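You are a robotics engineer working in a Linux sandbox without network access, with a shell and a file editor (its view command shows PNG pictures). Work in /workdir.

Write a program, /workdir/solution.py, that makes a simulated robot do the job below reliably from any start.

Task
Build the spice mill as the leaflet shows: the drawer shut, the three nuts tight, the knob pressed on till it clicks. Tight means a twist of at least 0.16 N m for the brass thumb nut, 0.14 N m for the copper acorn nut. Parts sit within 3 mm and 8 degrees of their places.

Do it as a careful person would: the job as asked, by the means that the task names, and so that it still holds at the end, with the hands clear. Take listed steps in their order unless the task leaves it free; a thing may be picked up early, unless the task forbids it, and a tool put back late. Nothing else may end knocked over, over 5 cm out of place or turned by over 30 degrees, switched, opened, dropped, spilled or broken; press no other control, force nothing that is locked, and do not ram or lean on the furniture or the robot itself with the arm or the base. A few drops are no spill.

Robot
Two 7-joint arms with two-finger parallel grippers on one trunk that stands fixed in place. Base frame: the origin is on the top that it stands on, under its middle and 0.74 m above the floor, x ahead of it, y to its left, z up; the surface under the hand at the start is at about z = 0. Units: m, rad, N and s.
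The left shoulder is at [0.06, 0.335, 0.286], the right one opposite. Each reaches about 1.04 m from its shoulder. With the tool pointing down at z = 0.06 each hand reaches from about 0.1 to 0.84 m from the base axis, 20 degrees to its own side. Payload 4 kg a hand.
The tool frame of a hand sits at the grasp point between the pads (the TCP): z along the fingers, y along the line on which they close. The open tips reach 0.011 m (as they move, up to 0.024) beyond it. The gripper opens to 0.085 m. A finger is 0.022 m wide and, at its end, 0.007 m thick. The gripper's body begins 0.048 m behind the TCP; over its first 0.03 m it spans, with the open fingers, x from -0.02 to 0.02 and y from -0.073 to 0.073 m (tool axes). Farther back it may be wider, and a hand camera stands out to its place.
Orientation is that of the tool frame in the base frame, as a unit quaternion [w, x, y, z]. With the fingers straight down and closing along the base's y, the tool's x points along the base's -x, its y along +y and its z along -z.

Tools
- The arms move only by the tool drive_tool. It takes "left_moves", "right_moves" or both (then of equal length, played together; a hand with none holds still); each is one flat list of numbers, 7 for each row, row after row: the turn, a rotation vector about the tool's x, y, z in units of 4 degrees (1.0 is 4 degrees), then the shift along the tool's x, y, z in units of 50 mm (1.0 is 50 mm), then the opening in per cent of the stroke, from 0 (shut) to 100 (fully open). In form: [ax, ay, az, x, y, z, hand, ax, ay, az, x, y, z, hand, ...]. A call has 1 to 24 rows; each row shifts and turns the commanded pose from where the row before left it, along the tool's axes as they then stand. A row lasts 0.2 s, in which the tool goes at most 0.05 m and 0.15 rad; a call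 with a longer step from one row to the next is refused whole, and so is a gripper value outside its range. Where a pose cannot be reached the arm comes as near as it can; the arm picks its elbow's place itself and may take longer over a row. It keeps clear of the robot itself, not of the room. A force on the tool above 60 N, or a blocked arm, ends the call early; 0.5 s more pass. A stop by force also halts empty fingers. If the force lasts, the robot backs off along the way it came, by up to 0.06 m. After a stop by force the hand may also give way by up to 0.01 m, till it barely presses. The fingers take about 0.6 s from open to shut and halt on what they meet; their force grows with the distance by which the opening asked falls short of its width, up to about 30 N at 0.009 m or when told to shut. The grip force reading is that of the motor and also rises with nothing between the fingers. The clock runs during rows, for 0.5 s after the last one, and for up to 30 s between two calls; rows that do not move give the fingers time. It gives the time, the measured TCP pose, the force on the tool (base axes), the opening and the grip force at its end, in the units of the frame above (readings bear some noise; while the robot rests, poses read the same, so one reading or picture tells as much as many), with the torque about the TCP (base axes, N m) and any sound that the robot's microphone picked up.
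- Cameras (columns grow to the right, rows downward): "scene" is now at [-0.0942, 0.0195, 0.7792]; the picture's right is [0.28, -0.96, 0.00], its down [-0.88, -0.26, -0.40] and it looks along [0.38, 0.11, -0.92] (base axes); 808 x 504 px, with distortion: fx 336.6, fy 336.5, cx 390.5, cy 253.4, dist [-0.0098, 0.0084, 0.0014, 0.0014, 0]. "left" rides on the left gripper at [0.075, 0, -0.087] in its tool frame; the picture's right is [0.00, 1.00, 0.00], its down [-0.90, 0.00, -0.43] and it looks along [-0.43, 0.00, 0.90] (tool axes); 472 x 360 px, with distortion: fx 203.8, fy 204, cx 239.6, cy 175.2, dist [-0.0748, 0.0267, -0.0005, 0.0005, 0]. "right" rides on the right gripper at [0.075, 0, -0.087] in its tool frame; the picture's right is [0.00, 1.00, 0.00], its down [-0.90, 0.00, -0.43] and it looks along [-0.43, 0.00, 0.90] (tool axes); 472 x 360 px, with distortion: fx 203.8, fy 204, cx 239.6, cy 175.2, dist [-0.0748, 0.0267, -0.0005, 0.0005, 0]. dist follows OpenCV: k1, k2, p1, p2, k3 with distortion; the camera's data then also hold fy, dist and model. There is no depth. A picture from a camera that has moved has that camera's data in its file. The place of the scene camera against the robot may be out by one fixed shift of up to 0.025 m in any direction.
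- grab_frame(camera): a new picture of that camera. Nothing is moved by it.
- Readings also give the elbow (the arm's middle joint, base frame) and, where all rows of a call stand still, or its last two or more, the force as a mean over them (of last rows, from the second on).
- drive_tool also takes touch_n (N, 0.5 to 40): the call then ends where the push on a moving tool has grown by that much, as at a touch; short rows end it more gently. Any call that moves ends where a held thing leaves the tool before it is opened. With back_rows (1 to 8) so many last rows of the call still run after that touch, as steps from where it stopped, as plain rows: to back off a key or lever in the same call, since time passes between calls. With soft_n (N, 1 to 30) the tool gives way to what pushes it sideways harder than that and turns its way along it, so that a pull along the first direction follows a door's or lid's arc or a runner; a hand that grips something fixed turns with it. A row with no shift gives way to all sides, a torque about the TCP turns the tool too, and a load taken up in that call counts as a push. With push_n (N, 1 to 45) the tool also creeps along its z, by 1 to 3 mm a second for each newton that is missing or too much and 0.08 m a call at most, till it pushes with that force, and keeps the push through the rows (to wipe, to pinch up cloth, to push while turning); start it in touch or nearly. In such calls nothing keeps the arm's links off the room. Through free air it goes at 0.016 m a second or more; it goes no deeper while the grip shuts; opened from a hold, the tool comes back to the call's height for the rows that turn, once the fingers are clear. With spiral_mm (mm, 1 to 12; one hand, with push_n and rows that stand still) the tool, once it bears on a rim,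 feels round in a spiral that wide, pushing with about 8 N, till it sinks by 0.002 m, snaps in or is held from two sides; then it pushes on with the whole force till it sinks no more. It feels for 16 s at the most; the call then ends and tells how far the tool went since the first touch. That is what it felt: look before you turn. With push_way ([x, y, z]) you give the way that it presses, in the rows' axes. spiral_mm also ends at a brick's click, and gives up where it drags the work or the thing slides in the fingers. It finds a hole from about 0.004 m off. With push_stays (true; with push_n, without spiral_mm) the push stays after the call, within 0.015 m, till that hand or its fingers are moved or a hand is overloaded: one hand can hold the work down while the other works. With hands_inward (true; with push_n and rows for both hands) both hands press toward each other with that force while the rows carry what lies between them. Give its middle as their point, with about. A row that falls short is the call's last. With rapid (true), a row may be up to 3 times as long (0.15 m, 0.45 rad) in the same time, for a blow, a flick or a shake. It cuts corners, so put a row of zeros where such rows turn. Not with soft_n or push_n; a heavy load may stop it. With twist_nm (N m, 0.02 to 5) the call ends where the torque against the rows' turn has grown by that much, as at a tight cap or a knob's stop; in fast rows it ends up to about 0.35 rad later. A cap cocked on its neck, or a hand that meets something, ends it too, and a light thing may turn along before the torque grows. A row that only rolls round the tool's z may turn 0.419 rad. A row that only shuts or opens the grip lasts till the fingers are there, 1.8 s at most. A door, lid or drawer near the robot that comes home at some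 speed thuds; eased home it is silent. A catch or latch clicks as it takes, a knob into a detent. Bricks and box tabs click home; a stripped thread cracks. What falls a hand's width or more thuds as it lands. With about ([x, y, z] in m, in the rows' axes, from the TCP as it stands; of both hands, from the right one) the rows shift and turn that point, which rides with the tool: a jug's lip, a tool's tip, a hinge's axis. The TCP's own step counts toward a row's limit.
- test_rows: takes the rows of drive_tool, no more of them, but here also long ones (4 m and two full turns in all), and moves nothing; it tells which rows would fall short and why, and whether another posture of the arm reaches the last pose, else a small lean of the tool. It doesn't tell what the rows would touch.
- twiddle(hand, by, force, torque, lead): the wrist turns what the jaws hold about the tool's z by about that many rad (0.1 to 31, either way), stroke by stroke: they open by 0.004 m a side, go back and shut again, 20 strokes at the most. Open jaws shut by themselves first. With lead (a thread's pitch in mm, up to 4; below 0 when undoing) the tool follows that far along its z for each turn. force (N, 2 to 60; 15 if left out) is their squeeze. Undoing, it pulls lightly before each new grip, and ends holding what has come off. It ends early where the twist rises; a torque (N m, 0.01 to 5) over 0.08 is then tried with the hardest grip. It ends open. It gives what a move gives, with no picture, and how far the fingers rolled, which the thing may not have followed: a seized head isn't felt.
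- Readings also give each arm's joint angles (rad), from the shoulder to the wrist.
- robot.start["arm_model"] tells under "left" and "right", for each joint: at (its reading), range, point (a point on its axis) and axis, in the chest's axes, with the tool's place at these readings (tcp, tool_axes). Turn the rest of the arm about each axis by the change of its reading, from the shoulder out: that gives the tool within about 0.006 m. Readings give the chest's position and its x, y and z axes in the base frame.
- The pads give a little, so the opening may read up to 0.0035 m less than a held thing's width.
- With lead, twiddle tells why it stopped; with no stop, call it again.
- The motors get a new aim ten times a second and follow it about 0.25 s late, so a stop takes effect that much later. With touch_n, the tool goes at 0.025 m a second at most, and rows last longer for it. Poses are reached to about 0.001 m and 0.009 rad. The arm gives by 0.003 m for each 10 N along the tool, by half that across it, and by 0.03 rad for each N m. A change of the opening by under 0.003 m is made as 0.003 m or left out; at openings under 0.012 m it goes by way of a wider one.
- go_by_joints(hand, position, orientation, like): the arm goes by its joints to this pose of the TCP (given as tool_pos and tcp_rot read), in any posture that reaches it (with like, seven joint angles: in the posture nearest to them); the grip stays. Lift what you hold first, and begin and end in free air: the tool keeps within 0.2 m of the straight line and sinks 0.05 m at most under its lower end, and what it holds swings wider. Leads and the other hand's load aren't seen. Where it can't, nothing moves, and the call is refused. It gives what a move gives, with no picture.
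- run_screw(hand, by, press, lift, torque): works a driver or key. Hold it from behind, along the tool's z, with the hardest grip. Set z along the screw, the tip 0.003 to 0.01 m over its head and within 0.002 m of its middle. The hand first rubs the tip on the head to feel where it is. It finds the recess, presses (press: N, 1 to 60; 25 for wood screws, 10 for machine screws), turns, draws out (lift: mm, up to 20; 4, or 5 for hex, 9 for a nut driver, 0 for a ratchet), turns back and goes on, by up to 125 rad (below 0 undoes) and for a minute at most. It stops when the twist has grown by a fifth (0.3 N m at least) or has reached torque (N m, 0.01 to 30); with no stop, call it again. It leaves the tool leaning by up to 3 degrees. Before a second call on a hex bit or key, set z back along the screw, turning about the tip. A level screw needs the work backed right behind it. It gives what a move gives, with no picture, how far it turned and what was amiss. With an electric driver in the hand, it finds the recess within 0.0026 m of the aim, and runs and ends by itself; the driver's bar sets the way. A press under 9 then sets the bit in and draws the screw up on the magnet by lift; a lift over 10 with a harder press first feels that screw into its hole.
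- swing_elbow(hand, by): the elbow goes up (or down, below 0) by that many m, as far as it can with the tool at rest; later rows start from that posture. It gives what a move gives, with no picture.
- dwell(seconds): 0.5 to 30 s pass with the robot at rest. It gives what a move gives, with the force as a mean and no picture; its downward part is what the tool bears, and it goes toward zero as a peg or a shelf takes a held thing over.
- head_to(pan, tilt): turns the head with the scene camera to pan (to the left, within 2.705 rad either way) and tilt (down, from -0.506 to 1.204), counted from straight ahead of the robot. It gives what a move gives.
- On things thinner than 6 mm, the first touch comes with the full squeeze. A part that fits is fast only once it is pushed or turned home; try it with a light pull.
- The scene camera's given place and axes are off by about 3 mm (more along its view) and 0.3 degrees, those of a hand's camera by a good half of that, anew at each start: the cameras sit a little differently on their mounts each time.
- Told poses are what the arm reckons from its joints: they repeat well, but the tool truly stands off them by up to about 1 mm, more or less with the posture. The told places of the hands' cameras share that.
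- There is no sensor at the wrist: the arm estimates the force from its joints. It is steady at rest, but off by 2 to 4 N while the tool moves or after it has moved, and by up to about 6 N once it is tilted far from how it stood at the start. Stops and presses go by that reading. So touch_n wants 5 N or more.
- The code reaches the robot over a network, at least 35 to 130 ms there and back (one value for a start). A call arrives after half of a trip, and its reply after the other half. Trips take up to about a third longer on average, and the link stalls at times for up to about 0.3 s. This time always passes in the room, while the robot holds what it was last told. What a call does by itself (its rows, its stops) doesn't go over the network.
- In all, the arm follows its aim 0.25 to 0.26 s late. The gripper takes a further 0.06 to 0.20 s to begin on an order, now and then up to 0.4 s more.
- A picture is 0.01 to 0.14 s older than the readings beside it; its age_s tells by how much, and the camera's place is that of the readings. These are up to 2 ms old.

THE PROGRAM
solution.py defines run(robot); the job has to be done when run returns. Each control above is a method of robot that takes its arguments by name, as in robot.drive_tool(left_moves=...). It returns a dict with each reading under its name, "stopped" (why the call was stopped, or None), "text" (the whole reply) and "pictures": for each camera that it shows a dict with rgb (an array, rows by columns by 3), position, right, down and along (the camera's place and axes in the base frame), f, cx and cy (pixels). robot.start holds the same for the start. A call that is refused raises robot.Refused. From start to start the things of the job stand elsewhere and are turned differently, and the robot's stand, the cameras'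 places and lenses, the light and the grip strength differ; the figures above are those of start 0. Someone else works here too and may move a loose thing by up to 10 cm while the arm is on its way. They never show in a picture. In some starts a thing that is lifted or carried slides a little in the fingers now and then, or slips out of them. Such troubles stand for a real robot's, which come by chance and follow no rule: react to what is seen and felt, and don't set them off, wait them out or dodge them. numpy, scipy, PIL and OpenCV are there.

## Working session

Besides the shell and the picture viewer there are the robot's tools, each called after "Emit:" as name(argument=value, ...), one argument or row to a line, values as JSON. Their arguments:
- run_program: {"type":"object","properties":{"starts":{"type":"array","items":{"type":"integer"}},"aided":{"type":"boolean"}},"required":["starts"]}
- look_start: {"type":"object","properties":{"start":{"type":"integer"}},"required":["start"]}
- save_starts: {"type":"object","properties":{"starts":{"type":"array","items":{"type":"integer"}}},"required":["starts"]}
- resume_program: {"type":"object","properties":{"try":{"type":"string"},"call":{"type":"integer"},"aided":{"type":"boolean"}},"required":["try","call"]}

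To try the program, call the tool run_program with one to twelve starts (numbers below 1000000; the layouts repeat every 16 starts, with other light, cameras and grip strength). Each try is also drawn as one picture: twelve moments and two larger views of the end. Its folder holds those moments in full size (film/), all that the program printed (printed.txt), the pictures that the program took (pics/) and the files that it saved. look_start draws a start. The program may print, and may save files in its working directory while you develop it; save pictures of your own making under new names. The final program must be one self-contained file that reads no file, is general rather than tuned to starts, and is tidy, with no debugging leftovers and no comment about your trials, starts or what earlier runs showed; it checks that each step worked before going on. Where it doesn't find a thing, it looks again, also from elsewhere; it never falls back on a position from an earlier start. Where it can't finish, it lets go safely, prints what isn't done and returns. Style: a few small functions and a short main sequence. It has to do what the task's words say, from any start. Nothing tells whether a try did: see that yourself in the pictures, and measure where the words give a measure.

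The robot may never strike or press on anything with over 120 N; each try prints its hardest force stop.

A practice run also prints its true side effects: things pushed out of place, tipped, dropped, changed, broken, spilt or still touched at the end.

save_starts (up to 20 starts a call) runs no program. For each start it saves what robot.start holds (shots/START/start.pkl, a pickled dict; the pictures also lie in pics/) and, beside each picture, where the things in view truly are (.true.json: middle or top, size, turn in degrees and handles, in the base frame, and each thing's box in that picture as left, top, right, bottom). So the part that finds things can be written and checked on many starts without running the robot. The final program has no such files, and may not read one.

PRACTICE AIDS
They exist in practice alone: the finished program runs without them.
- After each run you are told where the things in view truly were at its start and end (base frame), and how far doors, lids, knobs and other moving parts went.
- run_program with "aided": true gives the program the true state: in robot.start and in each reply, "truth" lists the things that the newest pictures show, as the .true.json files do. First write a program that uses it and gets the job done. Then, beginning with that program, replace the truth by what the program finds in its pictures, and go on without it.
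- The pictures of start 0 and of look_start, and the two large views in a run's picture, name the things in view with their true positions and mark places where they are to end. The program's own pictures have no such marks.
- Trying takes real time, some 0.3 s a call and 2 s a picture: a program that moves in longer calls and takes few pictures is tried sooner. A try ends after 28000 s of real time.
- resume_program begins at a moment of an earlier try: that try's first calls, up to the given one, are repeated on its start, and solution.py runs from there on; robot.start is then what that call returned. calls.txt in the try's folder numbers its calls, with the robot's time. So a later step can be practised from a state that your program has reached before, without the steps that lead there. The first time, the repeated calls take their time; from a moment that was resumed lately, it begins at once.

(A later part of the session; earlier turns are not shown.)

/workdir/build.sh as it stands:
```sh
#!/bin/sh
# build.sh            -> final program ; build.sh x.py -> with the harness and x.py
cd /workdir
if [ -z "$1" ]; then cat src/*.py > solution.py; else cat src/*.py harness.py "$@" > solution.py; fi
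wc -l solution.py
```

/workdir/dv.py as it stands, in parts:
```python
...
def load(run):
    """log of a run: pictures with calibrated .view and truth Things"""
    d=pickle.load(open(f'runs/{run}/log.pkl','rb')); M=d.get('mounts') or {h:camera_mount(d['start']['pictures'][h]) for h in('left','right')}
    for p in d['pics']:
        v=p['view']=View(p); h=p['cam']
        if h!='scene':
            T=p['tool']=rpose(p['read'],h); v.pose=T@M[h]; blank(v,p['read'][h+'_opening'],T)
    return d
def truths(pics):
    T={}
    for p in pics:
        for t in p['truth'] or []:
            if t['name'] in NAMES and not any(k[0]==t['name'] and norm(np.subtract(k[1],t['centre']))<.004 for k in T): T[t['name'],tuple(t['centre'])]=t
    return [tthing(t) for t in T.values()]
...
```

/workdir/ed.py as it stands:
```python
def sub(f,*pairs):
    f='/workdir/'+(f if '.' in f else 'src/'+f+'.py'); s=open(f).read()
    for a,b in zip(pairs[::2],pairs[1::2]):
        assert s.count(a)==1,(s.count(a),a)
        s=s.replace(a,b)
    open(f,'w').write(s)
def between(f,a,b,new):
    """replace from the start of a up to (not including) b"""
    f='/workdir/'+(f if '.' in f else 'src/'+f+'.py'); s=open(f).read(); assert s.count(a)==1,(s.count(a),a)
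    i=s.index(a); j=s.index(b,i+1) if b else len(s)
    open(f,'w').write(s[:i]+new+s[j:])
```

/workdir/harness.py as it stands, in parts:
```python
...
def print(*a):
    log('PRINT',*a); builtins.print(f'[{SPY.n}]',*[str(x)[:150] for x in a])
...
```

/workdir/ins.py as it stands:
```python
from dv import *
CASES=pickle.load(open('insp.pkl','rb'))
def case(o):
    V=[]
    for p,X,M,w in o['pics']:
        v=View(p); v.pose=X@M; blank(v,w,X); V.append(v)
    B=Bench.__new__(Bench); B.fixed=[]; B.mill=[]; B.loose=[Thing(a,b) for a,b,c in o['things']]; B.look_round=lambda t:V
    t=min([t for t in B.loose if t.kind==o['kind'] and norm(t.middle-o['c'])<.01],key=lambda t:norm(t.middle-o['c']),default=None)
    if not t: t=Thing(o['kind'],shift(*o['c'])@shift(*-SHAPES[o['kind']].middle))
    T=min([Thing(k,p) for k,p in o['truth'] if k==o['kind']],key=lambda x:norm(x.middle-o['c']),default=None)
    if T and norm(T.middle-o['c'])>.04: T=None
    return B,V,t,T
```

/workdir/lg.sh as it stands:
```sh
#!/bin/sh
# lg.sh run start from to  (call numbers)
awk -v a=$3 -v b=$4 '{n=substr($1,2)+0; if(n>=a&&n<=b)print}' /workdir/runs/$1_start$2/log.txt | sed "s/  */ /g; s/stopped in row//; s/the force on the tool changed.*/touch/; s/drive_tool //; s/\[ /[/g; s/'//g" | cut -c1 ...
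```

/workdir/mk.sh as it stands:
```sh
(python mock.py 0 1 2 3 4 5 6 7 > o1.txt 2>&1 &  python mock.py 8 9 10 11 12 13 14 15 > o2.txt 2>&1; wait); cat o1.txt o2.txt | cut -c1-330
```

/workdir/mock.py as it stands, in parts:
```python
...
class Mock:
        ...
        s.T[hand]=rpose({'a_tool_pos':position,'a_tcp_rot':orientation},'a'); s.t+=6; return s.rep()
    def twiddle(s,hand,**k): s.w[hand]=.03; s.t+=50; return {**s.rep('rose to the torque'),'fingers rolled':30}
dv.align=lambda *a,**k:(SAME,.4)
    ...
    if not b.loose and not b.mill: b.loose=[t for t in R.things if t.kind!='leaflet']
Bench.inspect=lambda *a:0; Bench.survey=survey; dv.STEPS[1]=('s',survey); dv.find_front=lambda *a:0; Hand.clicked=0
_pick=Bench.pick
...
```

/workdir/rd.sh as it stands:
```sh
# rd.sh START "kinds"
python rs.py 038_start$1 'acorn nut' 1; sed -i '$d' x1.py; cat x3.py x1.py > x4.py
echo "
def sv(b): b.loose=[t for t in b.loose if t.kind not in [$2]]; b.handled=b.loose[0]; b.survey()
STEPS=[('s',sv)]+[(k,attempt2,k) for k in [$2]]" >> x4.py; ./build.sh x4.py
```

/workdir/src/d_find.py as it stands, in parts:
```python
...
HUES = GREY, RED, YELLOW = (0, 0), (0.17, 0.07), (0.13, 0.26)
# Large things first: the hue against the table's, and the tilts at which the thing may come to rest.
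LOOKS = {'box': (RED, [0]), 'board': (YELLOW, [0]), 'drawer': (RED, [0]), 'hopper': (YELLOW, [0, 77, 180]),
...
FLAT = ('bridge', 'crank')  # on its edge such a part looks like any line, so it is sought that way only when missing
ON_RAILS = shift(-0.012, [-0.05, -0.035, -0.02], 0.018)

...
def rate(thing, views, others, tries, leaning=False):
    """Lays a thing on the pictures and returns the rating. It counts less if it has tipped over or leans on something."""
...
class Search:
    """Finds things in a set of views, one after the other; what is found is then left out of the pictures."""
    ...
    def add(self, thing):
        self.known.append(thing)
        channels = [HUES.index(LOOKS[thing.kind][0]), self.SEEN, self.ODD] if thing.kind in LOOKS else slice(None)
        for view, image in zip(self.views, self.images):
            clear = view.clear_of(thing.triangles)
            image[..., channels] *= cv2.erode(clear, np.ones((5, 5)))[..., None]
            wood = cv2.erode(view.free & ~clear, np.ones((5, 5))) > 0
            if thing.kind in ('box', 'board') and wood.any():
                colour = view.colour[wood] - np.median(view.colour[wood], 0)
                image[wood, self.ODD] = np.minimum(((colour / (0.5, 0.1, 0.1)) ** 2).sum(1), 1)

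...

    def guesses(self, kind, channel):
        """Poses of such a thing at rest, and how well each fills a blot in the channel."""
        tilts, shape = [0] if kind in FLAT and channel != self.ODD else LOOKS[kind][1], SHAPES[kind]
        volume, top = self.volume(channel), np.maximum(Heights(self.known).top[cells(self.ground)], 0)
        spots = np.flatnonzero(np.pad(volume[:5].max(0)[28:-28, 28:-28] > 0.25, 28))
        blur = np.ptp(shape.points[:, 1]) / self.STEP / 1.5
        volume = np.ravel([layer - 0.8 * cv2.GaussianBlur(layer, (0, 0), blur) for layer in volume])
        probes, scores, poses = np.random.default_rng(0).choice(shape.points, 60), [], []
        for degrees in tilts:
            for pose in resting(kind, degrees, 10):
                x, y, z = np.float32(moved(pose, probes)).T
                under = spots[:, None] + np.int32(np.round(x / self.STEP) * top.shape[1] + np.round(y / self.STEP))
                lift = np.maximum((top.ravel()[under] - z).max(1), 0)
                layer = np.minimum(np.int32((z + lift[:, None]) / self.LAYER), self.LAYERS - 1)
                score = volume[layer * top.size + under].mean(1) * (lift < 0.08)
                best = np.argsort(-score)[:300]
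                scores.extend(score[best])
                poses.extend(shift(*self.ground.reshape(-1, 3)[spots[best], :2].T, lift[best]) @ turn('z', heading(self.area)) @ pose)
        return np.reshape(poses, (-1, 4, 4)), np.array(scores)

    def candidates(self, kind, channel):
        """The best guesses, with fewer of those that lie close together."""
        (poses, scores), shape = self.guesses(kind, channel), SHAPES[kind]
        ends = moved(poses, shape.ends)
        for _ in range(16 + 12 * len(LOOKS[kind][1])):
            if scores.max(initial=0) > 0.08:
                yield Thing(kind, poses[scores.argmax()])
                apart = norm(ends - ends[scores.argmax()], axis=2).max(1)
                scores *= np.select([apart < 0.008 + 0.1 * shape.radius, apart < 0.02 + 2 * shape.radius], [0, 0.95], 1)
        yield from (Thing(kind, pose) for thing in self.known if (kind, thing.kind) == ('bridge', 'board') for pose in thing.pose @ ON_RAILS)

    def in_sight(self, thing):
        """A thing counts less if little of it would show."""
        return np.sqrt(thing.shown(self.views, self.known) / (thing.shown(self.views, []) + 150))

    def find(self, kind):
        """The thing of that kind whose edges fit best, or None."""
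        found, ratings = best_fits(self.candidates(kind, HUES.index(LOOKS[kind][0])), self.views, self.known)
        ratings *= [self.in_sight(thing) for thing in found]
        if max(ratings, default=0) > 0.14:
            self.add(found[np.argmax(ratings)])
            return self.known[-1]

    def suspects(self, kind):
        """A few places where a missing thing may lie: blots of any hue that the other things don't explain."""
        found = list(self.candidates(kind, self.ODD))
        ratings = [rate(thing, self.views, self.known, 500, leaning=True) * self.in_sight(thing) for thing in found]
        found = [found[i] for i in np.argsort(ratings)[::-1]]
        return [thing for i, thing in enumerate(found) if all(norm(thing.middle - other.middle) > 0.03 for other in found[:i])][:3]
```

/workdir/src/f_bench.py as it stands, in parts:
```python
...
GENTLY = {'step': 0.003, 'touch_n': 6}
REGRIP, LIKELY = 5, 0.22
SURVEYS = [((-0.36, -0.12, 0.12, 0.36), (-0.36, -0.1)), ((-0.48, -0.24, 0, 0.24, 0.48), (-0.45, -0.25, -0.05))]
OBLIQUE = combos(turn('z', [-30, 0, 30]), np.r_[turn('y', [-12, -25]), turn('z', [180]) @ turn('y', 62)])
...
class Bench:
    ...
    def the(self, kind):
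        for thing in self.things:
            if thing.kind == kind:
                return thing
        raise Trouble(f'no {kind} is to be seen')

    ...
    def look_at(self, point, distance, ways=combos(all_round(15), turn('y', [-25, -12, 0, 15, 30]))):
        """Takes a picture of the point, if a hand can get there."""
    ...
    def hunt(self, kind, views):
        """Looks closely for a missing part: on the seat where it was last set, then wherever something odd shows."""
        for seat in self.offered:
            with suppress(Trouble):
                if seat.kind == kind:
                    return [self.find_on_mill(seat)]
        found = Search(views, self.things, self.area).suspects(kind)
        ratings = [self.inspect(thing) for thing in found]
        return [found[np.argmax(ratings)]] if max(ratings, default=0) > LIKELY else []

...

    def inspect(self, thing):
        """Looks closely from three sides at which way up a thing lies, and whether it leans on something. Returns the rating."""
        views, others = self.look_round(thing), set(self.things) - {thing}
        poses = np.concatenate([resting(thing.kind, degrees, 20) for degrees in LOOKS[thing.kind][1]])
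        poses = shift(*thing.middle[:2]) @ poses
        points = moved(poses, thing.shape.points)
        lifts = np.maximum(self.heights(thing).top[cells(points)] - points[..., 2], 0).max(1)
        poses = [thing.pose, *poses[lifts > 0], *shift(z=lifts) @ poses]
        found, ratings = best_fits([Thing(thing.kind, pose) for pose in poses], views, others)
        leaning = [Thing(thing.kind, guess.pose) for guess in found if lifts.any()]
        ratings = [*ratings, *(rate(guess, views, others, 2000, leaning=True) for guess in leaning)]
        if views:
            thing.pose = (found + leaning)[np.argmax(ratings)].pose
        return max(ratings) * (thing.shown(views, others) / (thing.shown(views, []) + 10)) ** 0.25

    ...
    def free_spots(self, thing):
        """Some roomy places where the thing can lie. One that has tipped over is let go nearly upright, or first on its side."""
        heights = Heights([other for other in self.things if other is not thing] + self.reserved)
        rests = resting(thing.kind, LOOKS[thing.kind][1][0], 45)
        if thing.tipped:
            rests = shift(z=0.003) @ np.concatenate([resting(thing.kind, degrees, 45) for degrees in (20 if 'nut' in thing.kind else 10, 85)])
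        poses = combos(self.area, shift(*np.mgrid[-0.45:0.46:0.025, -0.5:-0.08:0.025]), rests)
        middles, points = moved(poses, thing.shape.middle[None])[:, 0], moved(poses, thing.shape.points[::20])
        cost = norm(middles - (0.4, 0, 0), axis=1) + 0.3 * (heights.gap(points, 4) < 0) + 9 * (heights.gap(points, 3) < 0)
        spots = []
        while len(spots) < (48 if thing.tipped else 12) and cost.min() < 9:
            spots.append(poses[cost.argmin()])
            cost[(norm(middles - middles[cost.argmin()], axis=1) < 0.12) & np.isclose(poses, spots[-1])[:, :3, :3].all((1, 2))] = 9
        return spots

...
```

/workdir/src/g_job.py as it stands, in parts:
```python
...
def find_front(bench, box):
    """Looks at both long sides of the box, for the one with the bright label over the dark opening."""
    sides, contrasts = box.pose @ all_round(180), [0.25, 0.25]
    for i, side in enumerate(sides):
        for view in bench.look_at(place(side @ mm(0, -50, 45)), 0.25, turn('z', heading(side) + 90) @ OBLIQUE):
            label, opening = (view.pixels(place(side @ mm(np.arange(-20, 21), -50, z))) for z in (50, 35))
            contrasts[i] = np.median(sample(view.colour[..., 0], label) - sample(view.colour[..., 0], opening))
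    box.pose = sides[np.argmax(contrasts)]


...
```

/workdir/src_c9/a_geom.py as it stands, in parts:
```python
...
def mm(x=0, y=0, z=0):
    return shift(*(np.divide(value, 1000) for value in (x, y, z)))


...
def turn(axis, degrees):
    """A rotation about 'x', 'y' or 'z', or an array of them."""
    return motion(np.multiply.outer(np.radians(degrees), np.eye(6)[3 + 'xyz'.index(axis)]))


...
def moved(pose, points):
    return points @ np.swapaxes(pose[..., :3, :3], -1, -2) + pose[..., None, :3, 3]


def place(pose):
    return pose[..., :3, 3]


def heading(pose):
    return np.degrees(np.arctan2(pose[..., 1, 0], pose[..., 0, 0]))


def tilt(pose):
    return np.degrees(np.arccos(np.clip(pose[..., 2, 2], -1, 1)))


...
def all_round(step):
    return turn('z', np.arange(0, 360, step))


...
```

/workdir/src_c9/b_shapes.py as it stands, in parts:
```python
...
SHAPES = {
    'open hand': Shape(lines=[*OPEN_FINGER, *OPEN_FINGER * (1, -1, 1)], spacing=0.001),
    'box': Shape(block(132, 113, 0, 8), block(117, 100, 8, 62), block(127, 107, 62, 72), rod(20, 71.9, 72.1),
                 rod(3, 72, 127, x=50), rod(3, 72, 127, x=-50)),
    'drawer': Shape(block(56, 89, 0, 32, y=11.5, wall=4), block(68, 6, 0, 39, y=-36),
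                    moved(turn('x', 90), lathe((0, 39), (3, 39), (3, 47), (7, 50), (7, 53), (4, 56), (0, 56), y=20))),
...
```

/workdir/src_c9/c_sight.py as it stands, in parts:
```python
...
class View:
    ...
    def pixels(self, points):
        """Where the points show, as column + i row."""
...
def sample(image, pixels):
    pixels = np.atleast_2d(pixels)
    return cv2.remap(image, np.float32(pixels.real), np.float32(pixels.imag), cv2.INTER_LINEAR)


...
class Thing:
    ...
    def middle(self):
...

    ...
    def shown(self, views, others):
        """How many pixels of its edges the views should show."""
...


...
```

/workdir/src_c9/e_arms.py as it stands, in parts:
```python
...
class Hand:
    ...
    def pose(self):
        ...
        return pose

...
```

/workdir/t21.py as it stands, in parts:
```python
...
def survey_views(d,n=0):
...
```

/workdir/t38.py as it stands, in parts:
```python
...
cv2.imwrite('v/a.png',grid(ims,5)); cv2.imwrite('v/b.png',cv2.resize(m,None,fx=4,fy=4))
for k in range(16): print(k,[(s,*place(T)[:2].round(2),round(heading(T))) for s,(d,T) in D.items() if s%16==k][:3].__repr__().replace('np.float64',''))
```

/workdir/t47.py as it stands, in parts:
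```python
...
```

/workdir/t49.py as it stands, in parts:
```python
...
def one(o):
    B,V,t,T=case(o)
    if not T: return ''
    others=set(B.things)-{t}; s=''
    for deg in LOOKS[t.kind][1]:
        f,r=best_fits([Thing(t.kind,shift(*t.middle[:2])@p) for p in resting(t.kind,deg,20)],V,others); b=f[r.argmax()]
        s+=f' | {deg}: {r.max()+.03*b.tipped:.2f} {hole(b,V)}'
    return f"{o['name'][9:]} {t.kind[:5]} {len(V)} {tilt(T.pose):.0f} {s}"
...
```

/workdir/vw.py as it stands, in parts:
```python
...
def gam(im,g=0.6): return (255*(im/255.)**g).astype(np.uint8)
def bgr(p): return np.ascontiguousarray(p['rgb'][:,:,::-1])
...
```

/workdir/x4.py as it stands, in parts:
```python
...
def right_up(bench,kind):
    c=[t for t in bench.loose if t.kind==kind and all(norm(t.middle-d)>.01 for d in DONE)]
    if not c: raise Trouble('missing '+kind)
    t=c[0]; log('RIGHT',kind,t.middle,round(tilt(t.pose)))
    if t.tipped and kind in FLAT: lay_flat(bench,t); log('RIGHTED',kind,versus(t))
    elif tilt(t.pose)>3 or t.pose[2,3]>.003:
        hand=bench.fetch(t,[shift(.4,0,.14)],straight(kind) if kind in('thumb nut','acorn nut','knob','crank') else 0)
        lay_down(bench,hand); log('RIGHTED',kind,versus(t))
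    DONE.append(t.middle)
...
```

View /workdir/v/a.png

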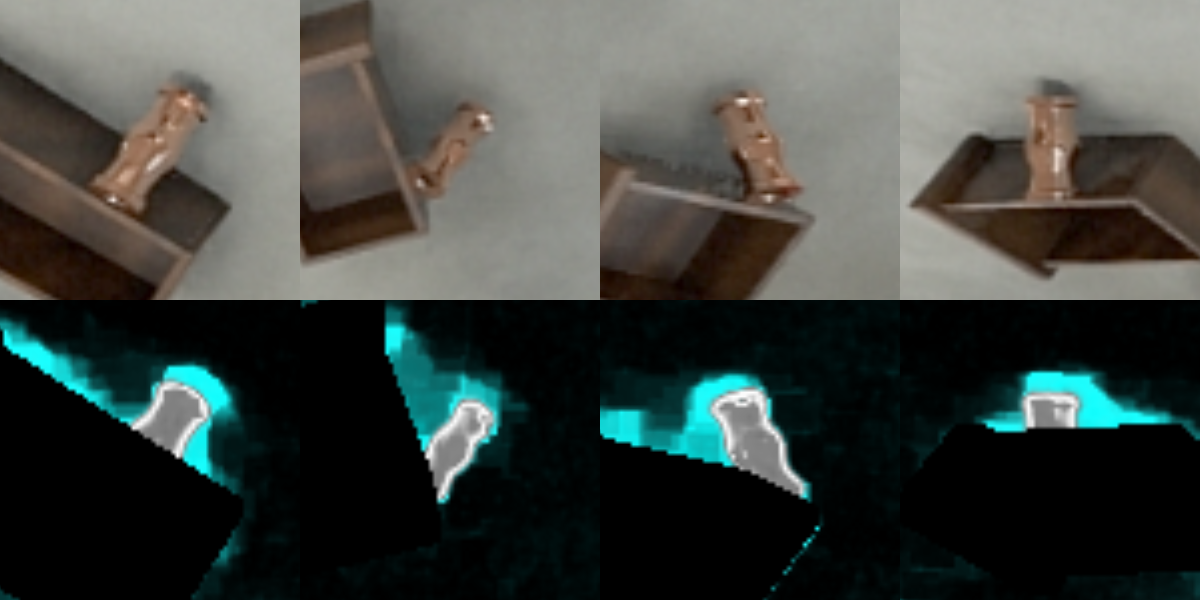

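```bash
cd /workdir && grep -n "LOOKS" src/*.py | cut -c1-170 && python - <<'EOF'
from ed import *
between('d_find','# Large things first','ON_RAILS =','''# Large things first: the hue against the table's, the tilts at which the thing comes to rest, and those tried only if it is missing.
Look = namedtuple('Look', 'hue tilts rare_tilts')
LOOKS = {
    'box': Look(RED, [0], []),
    'board': Look(YELLOW, [0], []),
    'drawer': Look(RED, [0], []),
    'hopper': Look(YELLOW, [0, 77, 180], [35]),
    'bridge': Look(YELLOW, [0], [90]),
    'ring': Look(GREY, [0, 80, 180], [35]),
    'spindle': Look(GREY, [97, 85, 60, 35], []),
    'crank': Look(GREY, [0], [90, 270]),
    'knob': Look(GREY, [0, 73, 147], [110, 180]),
    'pillar': Look(RED, [0, 90], [45]),
    'acorn nut': Look(RED, [0, 90, 106], [45, 150]),
    'thumb nut': Look(YELLOW, [0, 62, 90, 180], [135]),
}
''')
sub('d_find',"HUES.index(LOOKS[thing.kind][0]), self.SEEN","HUES.index(LOOKS[thing.kind].hue), self.SEEN",
"def guesses(self, kind, channel):","def guesses(self, kind, channel, tilts):",
"        tilts, shape = [0] if kind in FLAT and channel != self.ODD else LOOKS[kind][1], SHAPES[kind]\n        volume, top = self.volume","        shape, volume, top = SHAPES[kind], self.volume",
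"def candidates(self, kind, channel):","def candidates(self, kind, channel, tilts):",
"self.guesses(kind, channel), SHAPES","self.guesses(kind, channel, tilts), SHAPES",
"12 * len(LOOKS[kind][1])","12 * len(tilts)",
"self.candidates(kind, HUES.index(LOOKS[kind][0]))","self.candidates(kind, HUES.index(LOOKS[kind].hue), LOOKS[kind].tilts)",
"blots of any hue that","blots of its own or any hue that",
"        found = list(self.candidates(kind, self.ODD))\n","        hue, tilts, rare_tilts = LOOKS[kind]\n        found = [thing for channel in (HUES.index(hue), self.ODD) for thing in self.candidates(kind, channel, tilts + rare_tilts)]\n")
sub('f_bench',"for degrees in LOOKS[thing.kind][1]])","for degrees in LOOKS[thing.kind].tilts + LOOKS[thing.kind].rare_tilts])","LOOKS[thing.kind][1][0]","LOOKS[thing.kind].tilts[0]")
sub('g_job',"kind in FLAT","kind in ('bridge', 'crank')")
EOF
python t48.py 032 033 034 038 040 041; python t47.py 'thumb nut' 'acorn nut' knob pillar ring hopper
```

```text
src/d_find.py:5:LOOKS = {'box': (RED, [0]), 'board': (YELLOW, [0]), 'drawer': (RED, [0]), 'hopper': (YELLOW, [0, 77, 180]),
src/d_find.py:101:        channels = [HUES.index(LOOKS[thing.kind][0]), self.SEEN, self.ODD] if thing.kind in LOOKS else slice(None)
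src/d_find.py:120:        tilts, shape = [0] if kind in FLAT and channel != self.ODD else LOOKS[kind][1], SHAPES[kind]
src/d_find.py:142:        for _ in range(16 + 12 * len(LOOKS[kind][1])):
src/d_find.py:155:        found, ratings = best_fits(self.candidates(kind, HUES.index(LOOKS[kind][0])), self.views, self.known)
src/f_bench.py:102:            wanted = Counter([*LOOKS, 'pillar', 'thumb nut']) - Counter(thing.kind for thing in self.mill)
src/f_bench.py:130:        poses = np.concatenate([resting(thing.kind, degrees, 20) for degrees in LOOKS[thing.kind][1]])
src/f_bench.py:201:        rests = resting(thing.kind, LOOKS[thing.kind][1][0], 45)
249 Counter({'spindle': 73, 'knob': 36, 'pillar': 30, 'thumb nut': 29, 'bridge': 24, 'acorn nut': 20, 'crank': 15, 'ring': 12, 'drawer': 6, 'hopper': 4}) Counter({3: 192, 2: 43, 1: 14})
131 [0.28 0.28 0.29 0.3  0.3  0.3  0.3  0.31 0.31 0.31 0.31 0.31 0.32 0.32 0.33 0.34 0.34 0.34 0.35 0.35 0.35 0.35 0.35 0.36 0.36 0.36 0.36 0.37 0.37 0.37]
033_start40 p13 knob n3 0.19 shown 333/333 no truth [0.24 0.11 0.01] 0s
033_start56 p32 knob n3 0.19 shown 334/334 no truth [0.24 0.11 0.01] 0s
034_start54 p133 acorn nut n3 0.30 shown 269/269 err 0.7 tilt 90>91/105 1s
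038_start66 p113 thumb nut n3 0.41 shown 312/312 err 1.2 tilt 61>89/80 1s
038_start69 p65 pillar n1 0.28 shown 132/132 err 4.1 tilt 90>90/90 0s
038_start69 p174 knob n2 0.21 shown 230/230 no truth [ 0.24 -0.33  0.01] 0s
038_start69 p194 knob n2 0.20 shown 221/221 no truth [ 0.24 -0.32  0.01] 0s
038_start69 p206 acorn nut n3 0.22 shown 226/275 no truth [ 0.46 -0.22  0.01] 1s
038_start79 p77 acorn nut n3 0.18 shown 83/243 no truth [ 0.62 -0.    0.07] 1s
041_start65 p50 thumb nut n3 0.31 shown 239/239 err 2.1 tilt 85>0/62 1s
041_start65 p94 pillar n3 0.15 shown 457/457 no truth [ 0.42 -0.27  0.03] 1s
```

```bash
cd /workdir && sed -i 's/for deg in LOOKS\[t.kind\]\[1\]/for deg in LOOKS[t.kind][1]+[55,70]/; s/if o\[.kind.\] in sys.argv\[1:\]/if o["kind"] in sys.argv[1:] and ("041" in o["name"] or "66 p61" in o["name"])/' t49.py && python t49.py 'thumb nut' | sed 's/  */ /g'; python sp.py 041 65:48:thumb:d 65:49:thumb:d 65:50:thumb:d 65:86:thumb:d
```

```text
66 p61 thumb 3 62 | 0: 0.31 [] | 62: 0.38 [] | 90: 0.22 [0.14] | 180: 0.21 [ 0.06 -0.05 0.01] | 55: 0.35 [] | 70: 0.34 []
65 p34 thumb 2 180 | 0: 0.43 [] | 62: 0.36 [] | 90: 0.31 [] | 180: 0.53 [0.57 0.69] | 55: 0.33 [] | 70: 0.30 []
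65 p37 thumb 3 180 | 0: 0.48 [] | 62: 0.33 [] | 90: 0.32 [0.48] | 180: 0.66 [0.84 0.98 1.37] | 55: 0.34 [] | 70: 0.35 []
65 p50 thumb 3 62 | 0: 0.31 [] | 62: 0.33 [] | 90: 0.25 [0.16] | 180: 0.23 [-0.41 0.17 -0.5 ] | 55: 0.34 [] | 70: 0.32 []
65 p85 thumb 3 180 | 0: 0.45 [] | 62: 0.35 [] | 90: 0.32 [0.49] | 180: 0.64 [0.78 1.17 1.52] | 55: 0.36 [] | 70: 0.30 []
65 p88 thumb 3 62 | 0: 0.33 [] | 62: 0.38 [] | 90: 0.28 [0.02] | 180: 0.20 [-0.29 0.41 -0.08] | 55: 0.37 [] | 70: 0.33 []
```

View /workdir/v/sp.png

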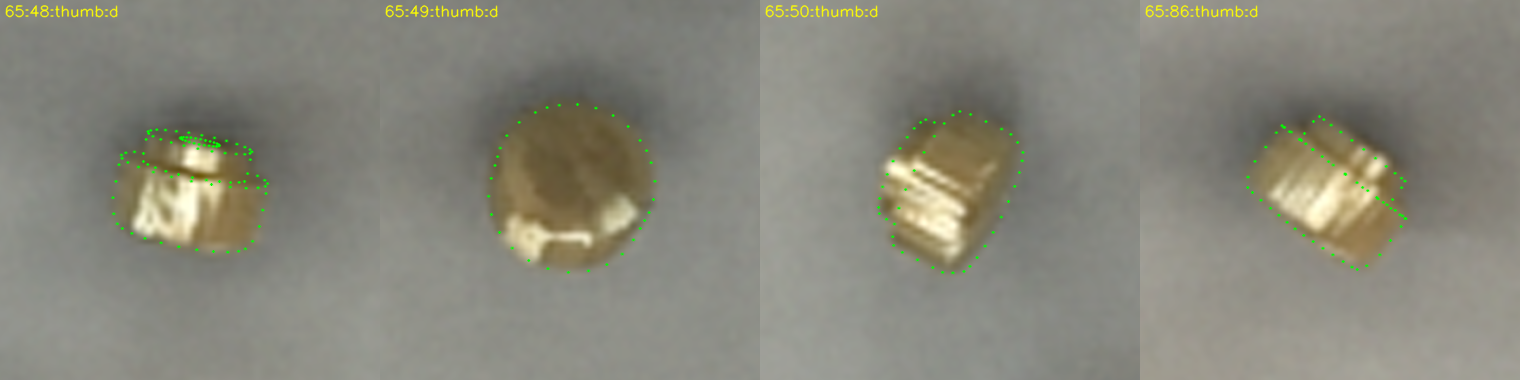

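```bash
cd /workdir && python - <<'EOF'
from ed import *
between('f_bench',"        ratings = [*ratings, *(rate(guess","    def find_on_mill","""        found, ratings = found + leaning, [*ratings, *(rate(guess, views, others, 2000, leaning=True) for guess in leaning)]
        if views:  # seen from all sides, a tipped pose is as good a guess as any
            thing.pose = found[np.argmax([rating + 0.01 * len(views) * guess.tipped for guess, rating in zip(found, ratings)])].pose
        return max(ratings) * (thing.shown(views, others) / (thing.shown(views, []) + 10)) ** 0.25

""")
EOF
python t47.py 'thumb nut' 'acorn nut' knob pillar ring hopper crank bridge| grep -v "no truth"; sh rd.sh 69 "'bridge'"
```

```text
170 [0.25 0.25 0.25 0.26 0.26 0.27 0.27 0.27 0.28 0.28 0.29 0.3  0.3  0.3  0.3  0.31 0.31 0.31 0.31 0.31 0.31 0.31 0.32 0.32 0.32 0.32 0.33 0.34 0.34 0.34]
034_start54 p133 acorn nut n3 0.30 shown 269/269 err 0.7 tilt 90>91/105 1s
038_start64 p61 crank n3 0.25 shown 1035/1035 err 0.7 tilt 0>90/90 1s
038_start66 p113 thumb nut n3 0.41 shown 312/312 err 1.2 tilt 61>89/80 1s
038_start69 p65 pillar n1 0.28 shown 132/132 err 4.1 tilt 90>90/90 0s
038_start69 p74 bridge n3 0.25 shown 1270/1346 err 1.0 tilt 0>86/84 2s
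1755 solution.py
call 461
1797 solution.py
```

Emit:
resume_program(
  try="038_start69",
  call=461,
  aided=true,
)

```text
start 69: the program ran to its end; ended at 1363 s after 253 calls; force stops 0; side effects: none; picture: runs/042_start69/film.png
truly, at the start (base frame, m): wooden mill box middle [0.413, 0.093, 0.064], turned -151.0 degrees; small wooden drawer middle [0.454, 0.39, 0.02], turned -103.0 degrees; steel burr spindle middle [0.459, -0.185, 0.01], turned -94.0 degrees; iron burr ring middle [0.524, 0.296, 0.011], turned 171.0 degrees; brass hopper middle [0.304, 0.268, 0.019], turned 123.0 degrees; brass bridge bar middle [0.35, -0.093, 0.022], turned -100.0 degrees; copper pillar middle [0.303, 0.153, 0.02], turned -127.0 degrees; copper pillar middle [0.202, 0.162, 0.02], turned -102.0 degrees; steel crank middle [0.264, -0.113, 0.012], turned 13.0 degrees; brass thumb nut middle [0.288, 0.083, 0.008], turned -122.0 degrees; brass thumb nut middle [0.17, 0.104, 0.008], turned -87.0 degrees; copper acorn nut middle [0.248, -0.267, 0.012], turned 148.0 degrees; black crank knob middle [0.573, -0.171, 0.016], turned -55.0 degrees; wooden parts board middle [0.395, -0.114, 0.011], turned -100.0 degrees; leaflet middle [0.654, 0.139, 0.133], turned -100.0 degrees
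truly, at the end (base frame, m): wooden mill box middle [0.413, 0.093, 0.064], turned -151.0 degrees; small wooden drawer middle [0.454, 0.39, 0.02], turned -103.0 degrees; steel burr spindle middle [0.459, -0.185, 0.01], turned -88.0 degrees; iron burr ring middle [0.512, 0.257, 0.011], turned 172.0 degrees; brass hopper middle [0.304, 0.268, 0.019], turned 123.0 degrees; brass bridge bar middle [0.375, -0.046, 0.021], turned -74.0 degrees; copper pillar middle [0.344, 0.059, 0.008], turned -153.0 degrees; copper pillar middle [0.331, 0.162, 0.008], turned -71.0 degrees; steel crank middle [0.304, -0.077, 0.017], turned 1.0 degrees; brass thumb nut middle [0.307, 0.067, 0.008], turned -110.0 degrees; brass thumb nut middle [0.19, 0.098, 0.008], turned -94.0 degrees; copper acorn nut middle [0.236, -0.324, 0.012], turned 158.0 degrees; black crank knob middle [0.429, 0.019, 0.013], turned 87.0 degrees; wooden parts board middle [0.396, -0.114, 0.011], turned -100.0 degrees; leaflet middle [0.654, 0.139, 0.133], turned -100.0 degrees
[714] CRASH d and kind in FLAT: lay_flat(bench,t); log('RIGHTED',kind,versus(t))
                            ^^^^
NameError: name 'FLAT' is not defined
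```

```bash
cd /workdir && ./lg.sh 042 69 0 9999 130 | grep -v "moved\|see_load\|see_mill\|joints\|drift"; sed -i 's/^    def twiddle/    def grab_frame(s,camera): return s.start\n    def twiddle/; s/Bench.inspect=lambda \*a:0/Bench.inspect=lambda *a:1/' mock.py; sh mk.sh
```

```text
[461 840s p-1] STEP s
[568 1033s p25] inspect spindle tilt 95 r 0.36 err [1.3 0.9 0.7] tilt 94.6/97
[581 1054s p28] inspect crank tilt 7 r 0.28 err [-0.8 -0.6 0.5] yaw 0.2 tilt 6.5/6
[585 1063s p29] inspect knob tilt 60 r 0.37 err [-1.3 2. -4.9] tilt 60.4/73
[600 1095s p32] inspect pillar tilt 89 r 0.34 err [-1.6 -1. -0.8] tilt 88.7/90
[613 1116s p35] inspect pillar tilt 81 r 0.17 err [-1. -99.2 -4.6] tilt 81.5/90
[622 1131s p37] inspect acorn nut tilt 0 r 0.44 err [0. 0.4 0.3]
[632 1181s p39] inspect bridge tilt 91 r 0.16 err [-16.7 47. -7.3] yaw 184.6 tilt 91.2/84
[651 1217s p42] inspect bridge tilt 84 r 0.29 err [0.1 0.9 2.1] yaw -0.4 tilt 84.1/84
[672 1262s p45] inspect bridge tilt 90 r 0.09 err [13.2 169.1 -11.2] yaw -79.3 tilt 90.2/84
[672 1262s p45] hunt bridge [err [0.1 0.9 2.1] yaw -0.4 tilt 84.1/84]
[685 1308s p48] inspect pillar tilt 90 r 0.04 err [-162.4 29.8 1. ] tilt 89.7/90
[700 1336s p51] inspect pillar tilt 77 r 0.15 err [-0.6 -100. -3.4] tilt 76.7/90
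[714 1363s p54] inspect pillar tilt 90 r 0.13 err [30.1 -235.6 0.2] tilt 89.9/90
[714 1363s p54] hunt pillar []
[714 1363s p54] survey 13
[714 1363s p54] STEP bridge
[714 1363s p54] RIGHT bridge [0.3751 -0.0451 0.0231] 84
[714 1363s p54] Traceback (most recent call last):
 File "solution.py", line 1740, in run
 try: _run(SPY)
 ~~~~^^^^^
 File "solution.py", line 1651, in run
 if not attempt(bench, *step):
 ~~~~~~~^^^^^^^^^^^^^^
 File "solution.py", line 1735, in attempt
 return _attempt(bench,name,*a)
 File "solution.py", line 1636, in attempt
 step(bench, *arguments)
 ~~~~^^^^^^^^^^^^^^^^^^^
 File "solution.py", line 1778, in attempt2
 return right_up(bench,kind)
 File "solution.py", line 1768, in right_up
 if t.tipped and kind in FLAT: lay_flat(bench,t); log(RIGHTED,kind,versus(t))
 ^^^^
NameError: name FLAT is not defined

[714 1363s p54] PRINT CRASH d and kind in FLAT: lay_flat(bench,t); log(RIGHTED,kind,versus(t))
 ^^^^
NameError: name FLAT is not defined

[714 1363s p54] END cpu 162.036058314
0 15: box:r0 draw:r8/15° draw:r2 spin:l11/16° ring:l7/30° hopp:l4/15° pill:r3 pill:l3 brid:r3/15° thum:r9/15° thum:r2 thum:l2 cran:l1 acor:r8 acor:l3 knob:r0 sim 1513 cpu 33
1 15: hopp:l0 box:l0 draw:r2 spin:l6/25° ring:l7/30° hopp:l3 pill:l3 pill:l3 brid:r3/15° thum:r2 thum:l2 cran:r8 cran:r0 acor:r12/30° acor:r3 knob:l0 sim 1438 cpu 33
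2 15: box:r0 draw:l2 spin:r17/17° spin:r7/52° ring:r7/30° hopp:l4/15° pill:r3 pill:r3/15° brid:r3/15° thum:r2 thum:l2 cran:l1 acor:r3 knob:l0 sim 1432 cpu 31
3 15: spin:l4/16° ring:r0 brid:r1 box:r0 draw:r1 spin:r8/22° ring:r7/30° hopp:r3 pill:l3 pill:l3 brid:r3 thum:l2 thum:l2 cran:r1 acor:r3 knob:l7/15° knob:l0 sim 1504 cpu 34
4 15: spin:r5/21° acor:r0 box:l0 draw:r1 spin:l8/37° ring:r7/30° hopp:l3 pill:r4/15° pill:r4/15° brid:r3/15° thum:l2 thum:r2 cran:l1 acor:l3 knob:l0 sim 1515 cpu 30
5 15: box:r0 draw:l2 spin:r18/16° spin:l7/37° ring:l7/30° hopp:r3 pill:r3 pill:r3 brid:l3/15° thum:l2 thum:r2 cran:l1 acor:l8 acor:r3 knob:r0 sim 1435 cpu 34
6 15: spin:l2/2° brid:r0 box:l0 draw:l1 spin:l9/22° ring:r7/30° hopp:l3 pill:r3/15° pill:l3 brid:r3 thum:r3 thum:r2 cran:l1 acor:r3 knob:l0 sim 1497 cpu 29
7 15: spin:l3/7° brid:r0 cran:r0 box:r0 draw:l1 spin:l7/37° ring:l7/30° hopp:l4 pill:l3 pill:l3 brid:r3 thum:l3 thum:r2 cran:r1 acor:r3 knob:l0 sim 1425 cpu 33
8 15: box:r2/15° draw:l8/15° draw:r1 spin:r8/22° ring:l7/30° hopp:l3 pill:l3 pill:r3 brid:r3/15° thum:r2 thum:l2 cran:r1 acor:l3 knob:r0 sim 1486 cpu 29
9 15: thum:r0 box:r0 draw:l1 spin:r11/23° ring:r7/30° hopp:r3 pill:r3 pill:r3 brid:r3/15° thum:r3 thum:r2 cran:r1 acor:l8 acor:r3 knob:r0 sim 1334 cpu 28
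10 15: hopp:r0 draw:l2 spin:l7/52° ring:l7/30° hopp:r3 pill:l3 pill:r3 brid:r3/15° thum:l2 thum:r8/15° thum:r2 cran:r1 acor:r3 knob:l0 sim 1425 cpu 29
11 15: draw:r1 spin:r7/35° ring:r5/30° hopp:r2/15° pill:r3 pill:r3 brid:l3/15° thum:l13/45° thum:r2 thum:r8/15° thum:l2 cran:r1 acor:l3 knob:r1 sim 1407 cpu 34
12 15: spin:r3/16° thum:r0 box:l0 draw:r2 spin:r9/40° ring:l7/30° hopp:l3 pill:l4/15° pill:l4/15° brid:l3/15° thum:r2 thum:r3 cran:r0 acor:l8 acor:r3 knob:l0 sim 1489 cpu 31
13 15: draw:r0 box:r0 draw:r1 spin:r7/30° ring:l7/30° hopp:l3 pill:r3 pill:r3 brid:l3/15° thum:r2 thum:l2 cran:r2 acor:l8 acor:r3 knob:l0 sim 1490 cpu 30
14 15: spin:r5/30° box:r0 draw:l2 spin:r7/52° ring:l7/30° hopp:r3 pill:r3 pill:l3 brid:l4/15° thum:r2 thum:l2 cran:r1 acor:r9/15° acor:r3 knob:r7/15° knob:r0 sim 1498 cpu 35
15 15: cran:l0 box:r0 draw:l2 spin:r10/54° ring:l7/30° hopp:l5/15° pill:r4/15° pill:l3 brid:r3/15° thum:r2 thum:l2 cran:l1 acor:l3 knob:l7/15° knob:r0 sim 1518 cpu 29
```

```bash
cd /workdir && sed -i "s/kind in FLAT/kind in ('bridge','crank')/" x3.py && python sp.py 042 69:33 69:34 69:35 69:49 69:50 69:51; grep "inspect pillar" runs/038_start69/log.txt | cut -c1-100
```

```text
[401 728s p64]   inspect pillar tilt 89 r 0.37 err [-1.3 -0.9 -0.8] tilt 89.2/90
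[406 736s p65]   inspect pillar tilt 90 r 0.29 err [-3.  -2.1  2. ] tilt 89.7/90
[577 1037s p94]   inspect pillar tilt 89 r 0.34 err [-0.4 -1.  -1. ] tilt 88.7/90
[624 1131s p101]   inspect pillar tilt 90 r 0.35 err [0.1 1.3 1.5] tilt 90.2/90
[802 1468s p135]   inspect pillar tilt 90 r 0.36 err [0.1 1.  1.5] tilt 90.4/90
[824 1516s p138]   inspect pillar tilt 90 r 0.35 err [-0.2 -1.  -0.8] tilt 90.5/90
[1006 1848s p177]   inspect pillar tilt 90 r 0.37 err [-0.   1.   1.3] tilt 89.8/90
[1020 1872s p180]   inspect pillar tilt 89 r 0.36 err [-0.2 -0.9 -0.7] tilt 89.4/90
```

View /workdir/v/sp.png

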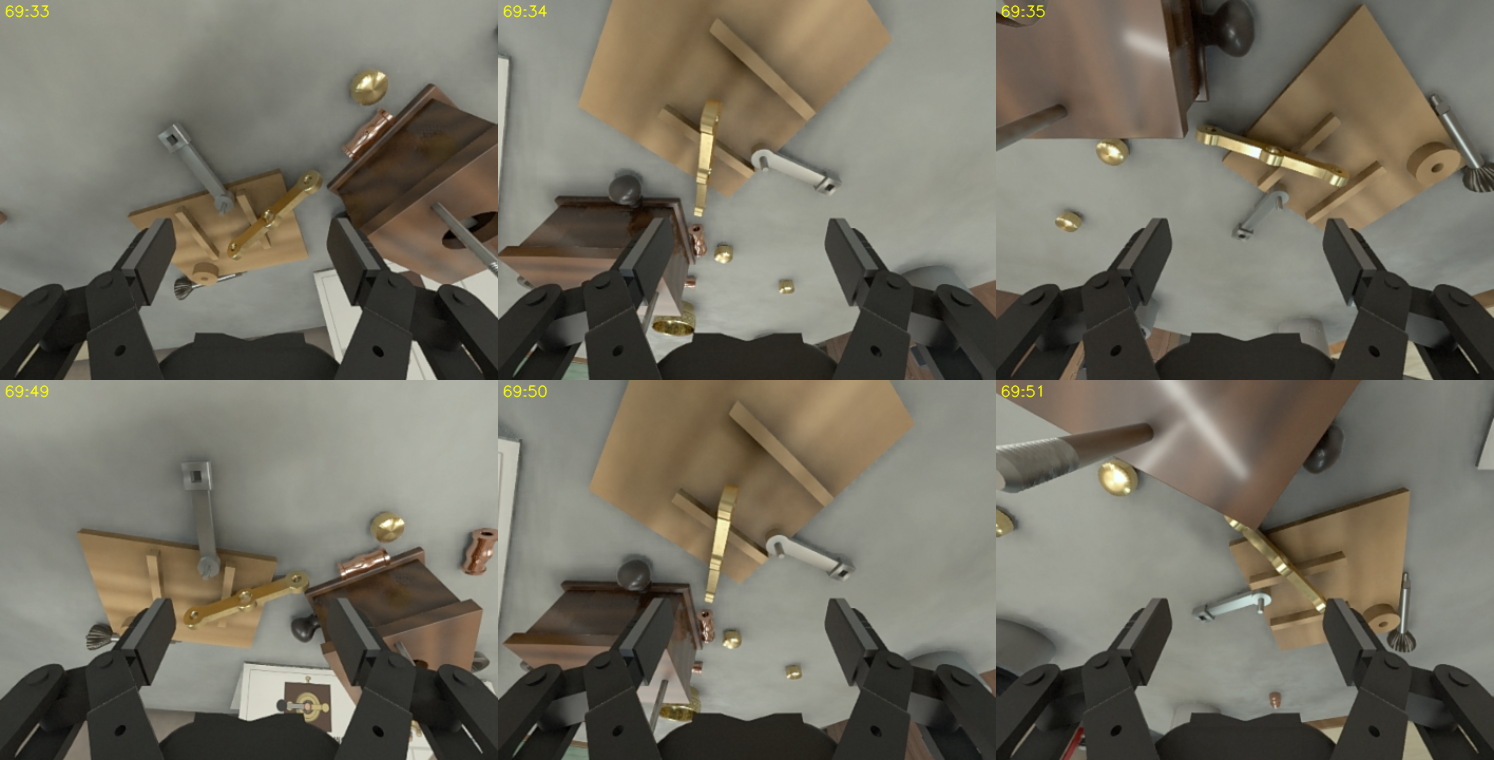

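```bash
cd /workdir && cat > t51.py <<'EOF'
from dv import *
from t21 import survey_views
d=load('042_start69'); I=survey_views(d,0)[:23]; P=[d['pics'][i] for i in I]; V=[p['view'] for p in P]; kind='pillar'
known=[Thing(a,b) for a,b,c in d['pics'][47]['things']]; c=np.array([.344,.059,.008])
S=Search(V,known,known[1].pose); T=min(truths(P),key=lambda t:norm(t.middle-c)); print(T.kind,rate(T,V,known,500),S.in_sight(T),[round(T.shown([v],known)) for v in V],[round(T.shown([v],[])) for v in V])
ims=[]
for p,v,im in zip(P,V,S.images):
    q=v.pixels(c)
    if sample(v.free,q)[0,0] and len(ims)<16:
        f=3; M=np.float32([[f,0,95-f*q.real],[0,f,95-f*q.imag]])
        ims+= [cv2.warpAffine(gam(bgr(p),.7),M,(190,190)),cv2.warpAffine(np.uint8(255*im[...,[4,4,1]]),M,(190,190))]
cv2.imwrite('v/a.png',np.vstack([np.hstack(ims[::2]),np.hstack(ims[1::2])]))
for tl in([0,90],[0,45,90]):
    for ch in (1,4):
        po,sc=S.guesses(kind,ch,tl); m=moved(po,SHAPES[kind].middle[None])[:,0]; near=norm(m-c,axis=1)<.012; print('max',sc.max().round(2),'near',near.sum(),sc[near].max(initial=0).round(2))
        C=list(S.candidates(kind,ch,tl)); print(tl,ch,[(i,round(1000*norm(t.middle-c)),round(tilt(t.pose)),round(rate(t,V,known,500,True),2),round(1000*norm(t.middle-c)),round(tilt(t.pose))) for i,t in enumerate(C) if norm(t.middle-c)<.04])
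EOF
python t51.py | sed 's/np.float64//g'
```

```text
pillar 0.3249382897255825 0.4894430164874102 [12, 69, 0, 93, 0, 0, 0, 0, 0, 0, 0, 0, 0, 0, 0, 0, 0, 0, 0, 0, 0, 0, 0] [12, 114, 79, 93, 169, 0, 113, 0, 0, 0, 0, 0, 0, 0, 0, 0, 0, 0, 0, 0, 0, 0, 0]
max 0.34 near 26 0.22
[0, 90] 1 [(21, 4, 90, (0.3), 1, 90), (35, 5, 90, (0.3), 1, 90)]
max 0.29 near 72 0.16
[0, 90] 4 [(9, 22, 0, (0.08), 24, 17)]
max 0.34 near 26 0.22
[0, 45, 90] 1 [(22, 4, 90, (0.3), 1, 90), (35, 13, 45, (0.09), 10, 38), (46, 5, 90, (0.3), 1, 90)]
max 0.3 near 72 0.16
[0, 45, 90] 4 [(13, 22, 0, (0.08), 24, 17), (32, 15, 45, (0.05), 12, 43), (41, 20, 45, (-0.0), 18, 55)]
```

View /workdir/v/a.png

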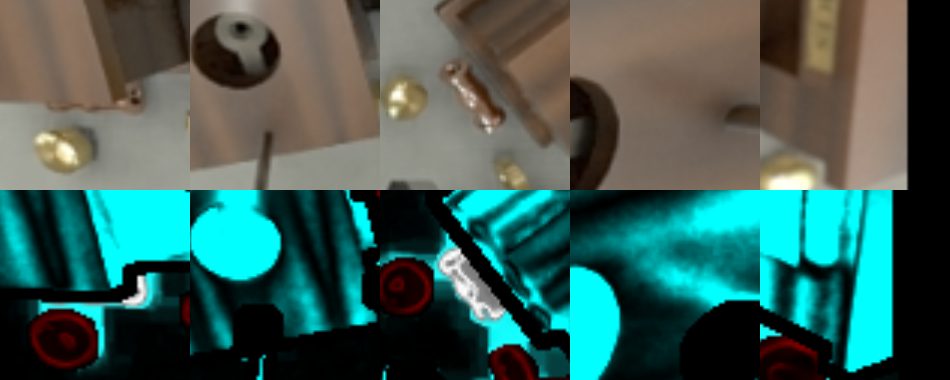

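```bash
cd /workdir && python - <<'EOF'
from ed import *
sub('d_find',"rate(thing, self.views, self.known, 500, leaning=True) * self.in_sight(thing) for","rate(thing, self.views, self.known, 500, leaning=True) * np.sqrt(self.in_sight(thing)) for",
"for other in found[:i])][:3]","for other in found[:i])][:5]")
between('f_bench',"        found = Search(views, self.things, self.area).suspects(kind)","    def inspect","""        views = views + [view for side in self.the('box').pose @ all_round(90) for view in self.look_at_side(side)]
        ratings = {}
        for thing in Search(views, self.things, self.area).suspects(kind):
            if max(ratings.values(), default=0) < CERTAIN:
                ratings[thing] = self.inspect(thing)
        return [max(ratings, key=ratings.get)] if max(ratings.values(), default=0) > LIKELY else []

    def look_at_side(self, box):
        \"\"\"Looks at the side that is the front of a box at this pose.\"\"\"
        return self.look_at(place(box @ mm(0, -50, 45)), 0.25, turn('z', heading(box) + 90) @ OBLIQUE)

    def look_round(self, thing):
        return [view for side in (0, 120, 240) for view in self.look_at(thing.middle, 0.19, turn('z', side) @ OBLIQUE)]

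""")
sub('f_bench',"REGRIP, LIKELY = 5, 0.22","REGRIP, LIKELY, CERTAIN = 5, 0.22, 0.3")
sub('g_job',"bench.look_at(place(side @ mm(0, -50, 45)), 0.25, turn('z', heading(side) + 90) @ OBLIQUE)","bench.look_at_side(side)")
EOF
sh rd.sh 69 "'bridge'"
```

```text
1762 solution.py
call 461
1804 solution.py
```

Emit:
resume_program(
  try="038_start69",
  call=461,
  aided=true,
)

```text
start 69: the program ran to its end; ended at 2192 s after 658 calls; force stops 0; side effects: none; picture: runs/043_start69/film.png
truly, at the start (base frame, m): wooden mill box middle [0.413, 0.093, 0.064], turned -151.0 degrees; small wooden drawer middle [0.454, 0.39, 0.02], turned -103.0 degrees; steel burr spindle middle [0.459, -0.185, 0.01], turned -94.0 degrees; iron burr ring middle [0.524, 0.296, 0.011], turned 171.0 degrees; brass hopper middle [0.304, 0.268, 0.019], turned 123.0 degrees; brass bridge bar middle [0.35, -0.093, 0.022], turned -100.0 degrees; copper pillar middle [0.303, 0.153, 0.02], turned -127.0 degrees; copper pillar middle [0.202, 0.162, 0.02], turned -102.0 degrees; steel crank middle [0.264, -0.113, 0.012], turned 13.0 degrees; brass thumb nut middle [0.288, 0.083, 0.008], turned -122.0 degrees; brass thumb nut middle [0.17, 0.104, 0.008], turned -87.0 degrees; copper acorn nut middle [0.248, -0.267, 0.012], turned 148.0 degrees; black crank knob middle [0.573, -0.171, 0.016], turned -55.0 degrees; wooden parts board middle [0.395, -0.114, 0.011], turned -100.0 degrees; leaflet middle [0.654, 0.139, 0.133], turned -100.0 degrees
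truly, at the end (base frame, m): wooden mill box middle [0.413, 0.093, 0.064], turned -151.0 degrees; small wooden drawer middle [0.454, 0.39, 0.02], turned -103.0 degrees; steel burr spindle middle [0.459, -0.185, 0.01], turned -88.0 degrees; iron burr ring middle [0.512, 0.257, 0.011], turned 172.0 degrees; brass hopper middle [0.304, 0.268, 0.019], turned 123.0 degrees; brass bridge bar middle [0.375, -0.046, 0.021], turned -74.0 degrees; copper pillar middle [0.344, 0.059, 0.008], turned -153.0 degrees; copper pillar middle [0.331, 0.162, 0.008], turned -71.0 degrees; steel crank middle [0.304, -0.077, 0.017], turned 1.0 degrees; brass thumb nut middle [0.307, 0.067, 0.008], turned -110.0 degrees; brass thumb nut middle [0.19, 0.098, 0.008], turned -94.0 degrees; copper acorn nut middle [0.236, -0.324, 0.012], turned 158.0 degrees; black crank knob middle [0.429, 0.019, 0.013], turned 87.0 degrees
[1111] FAILED bridge
```

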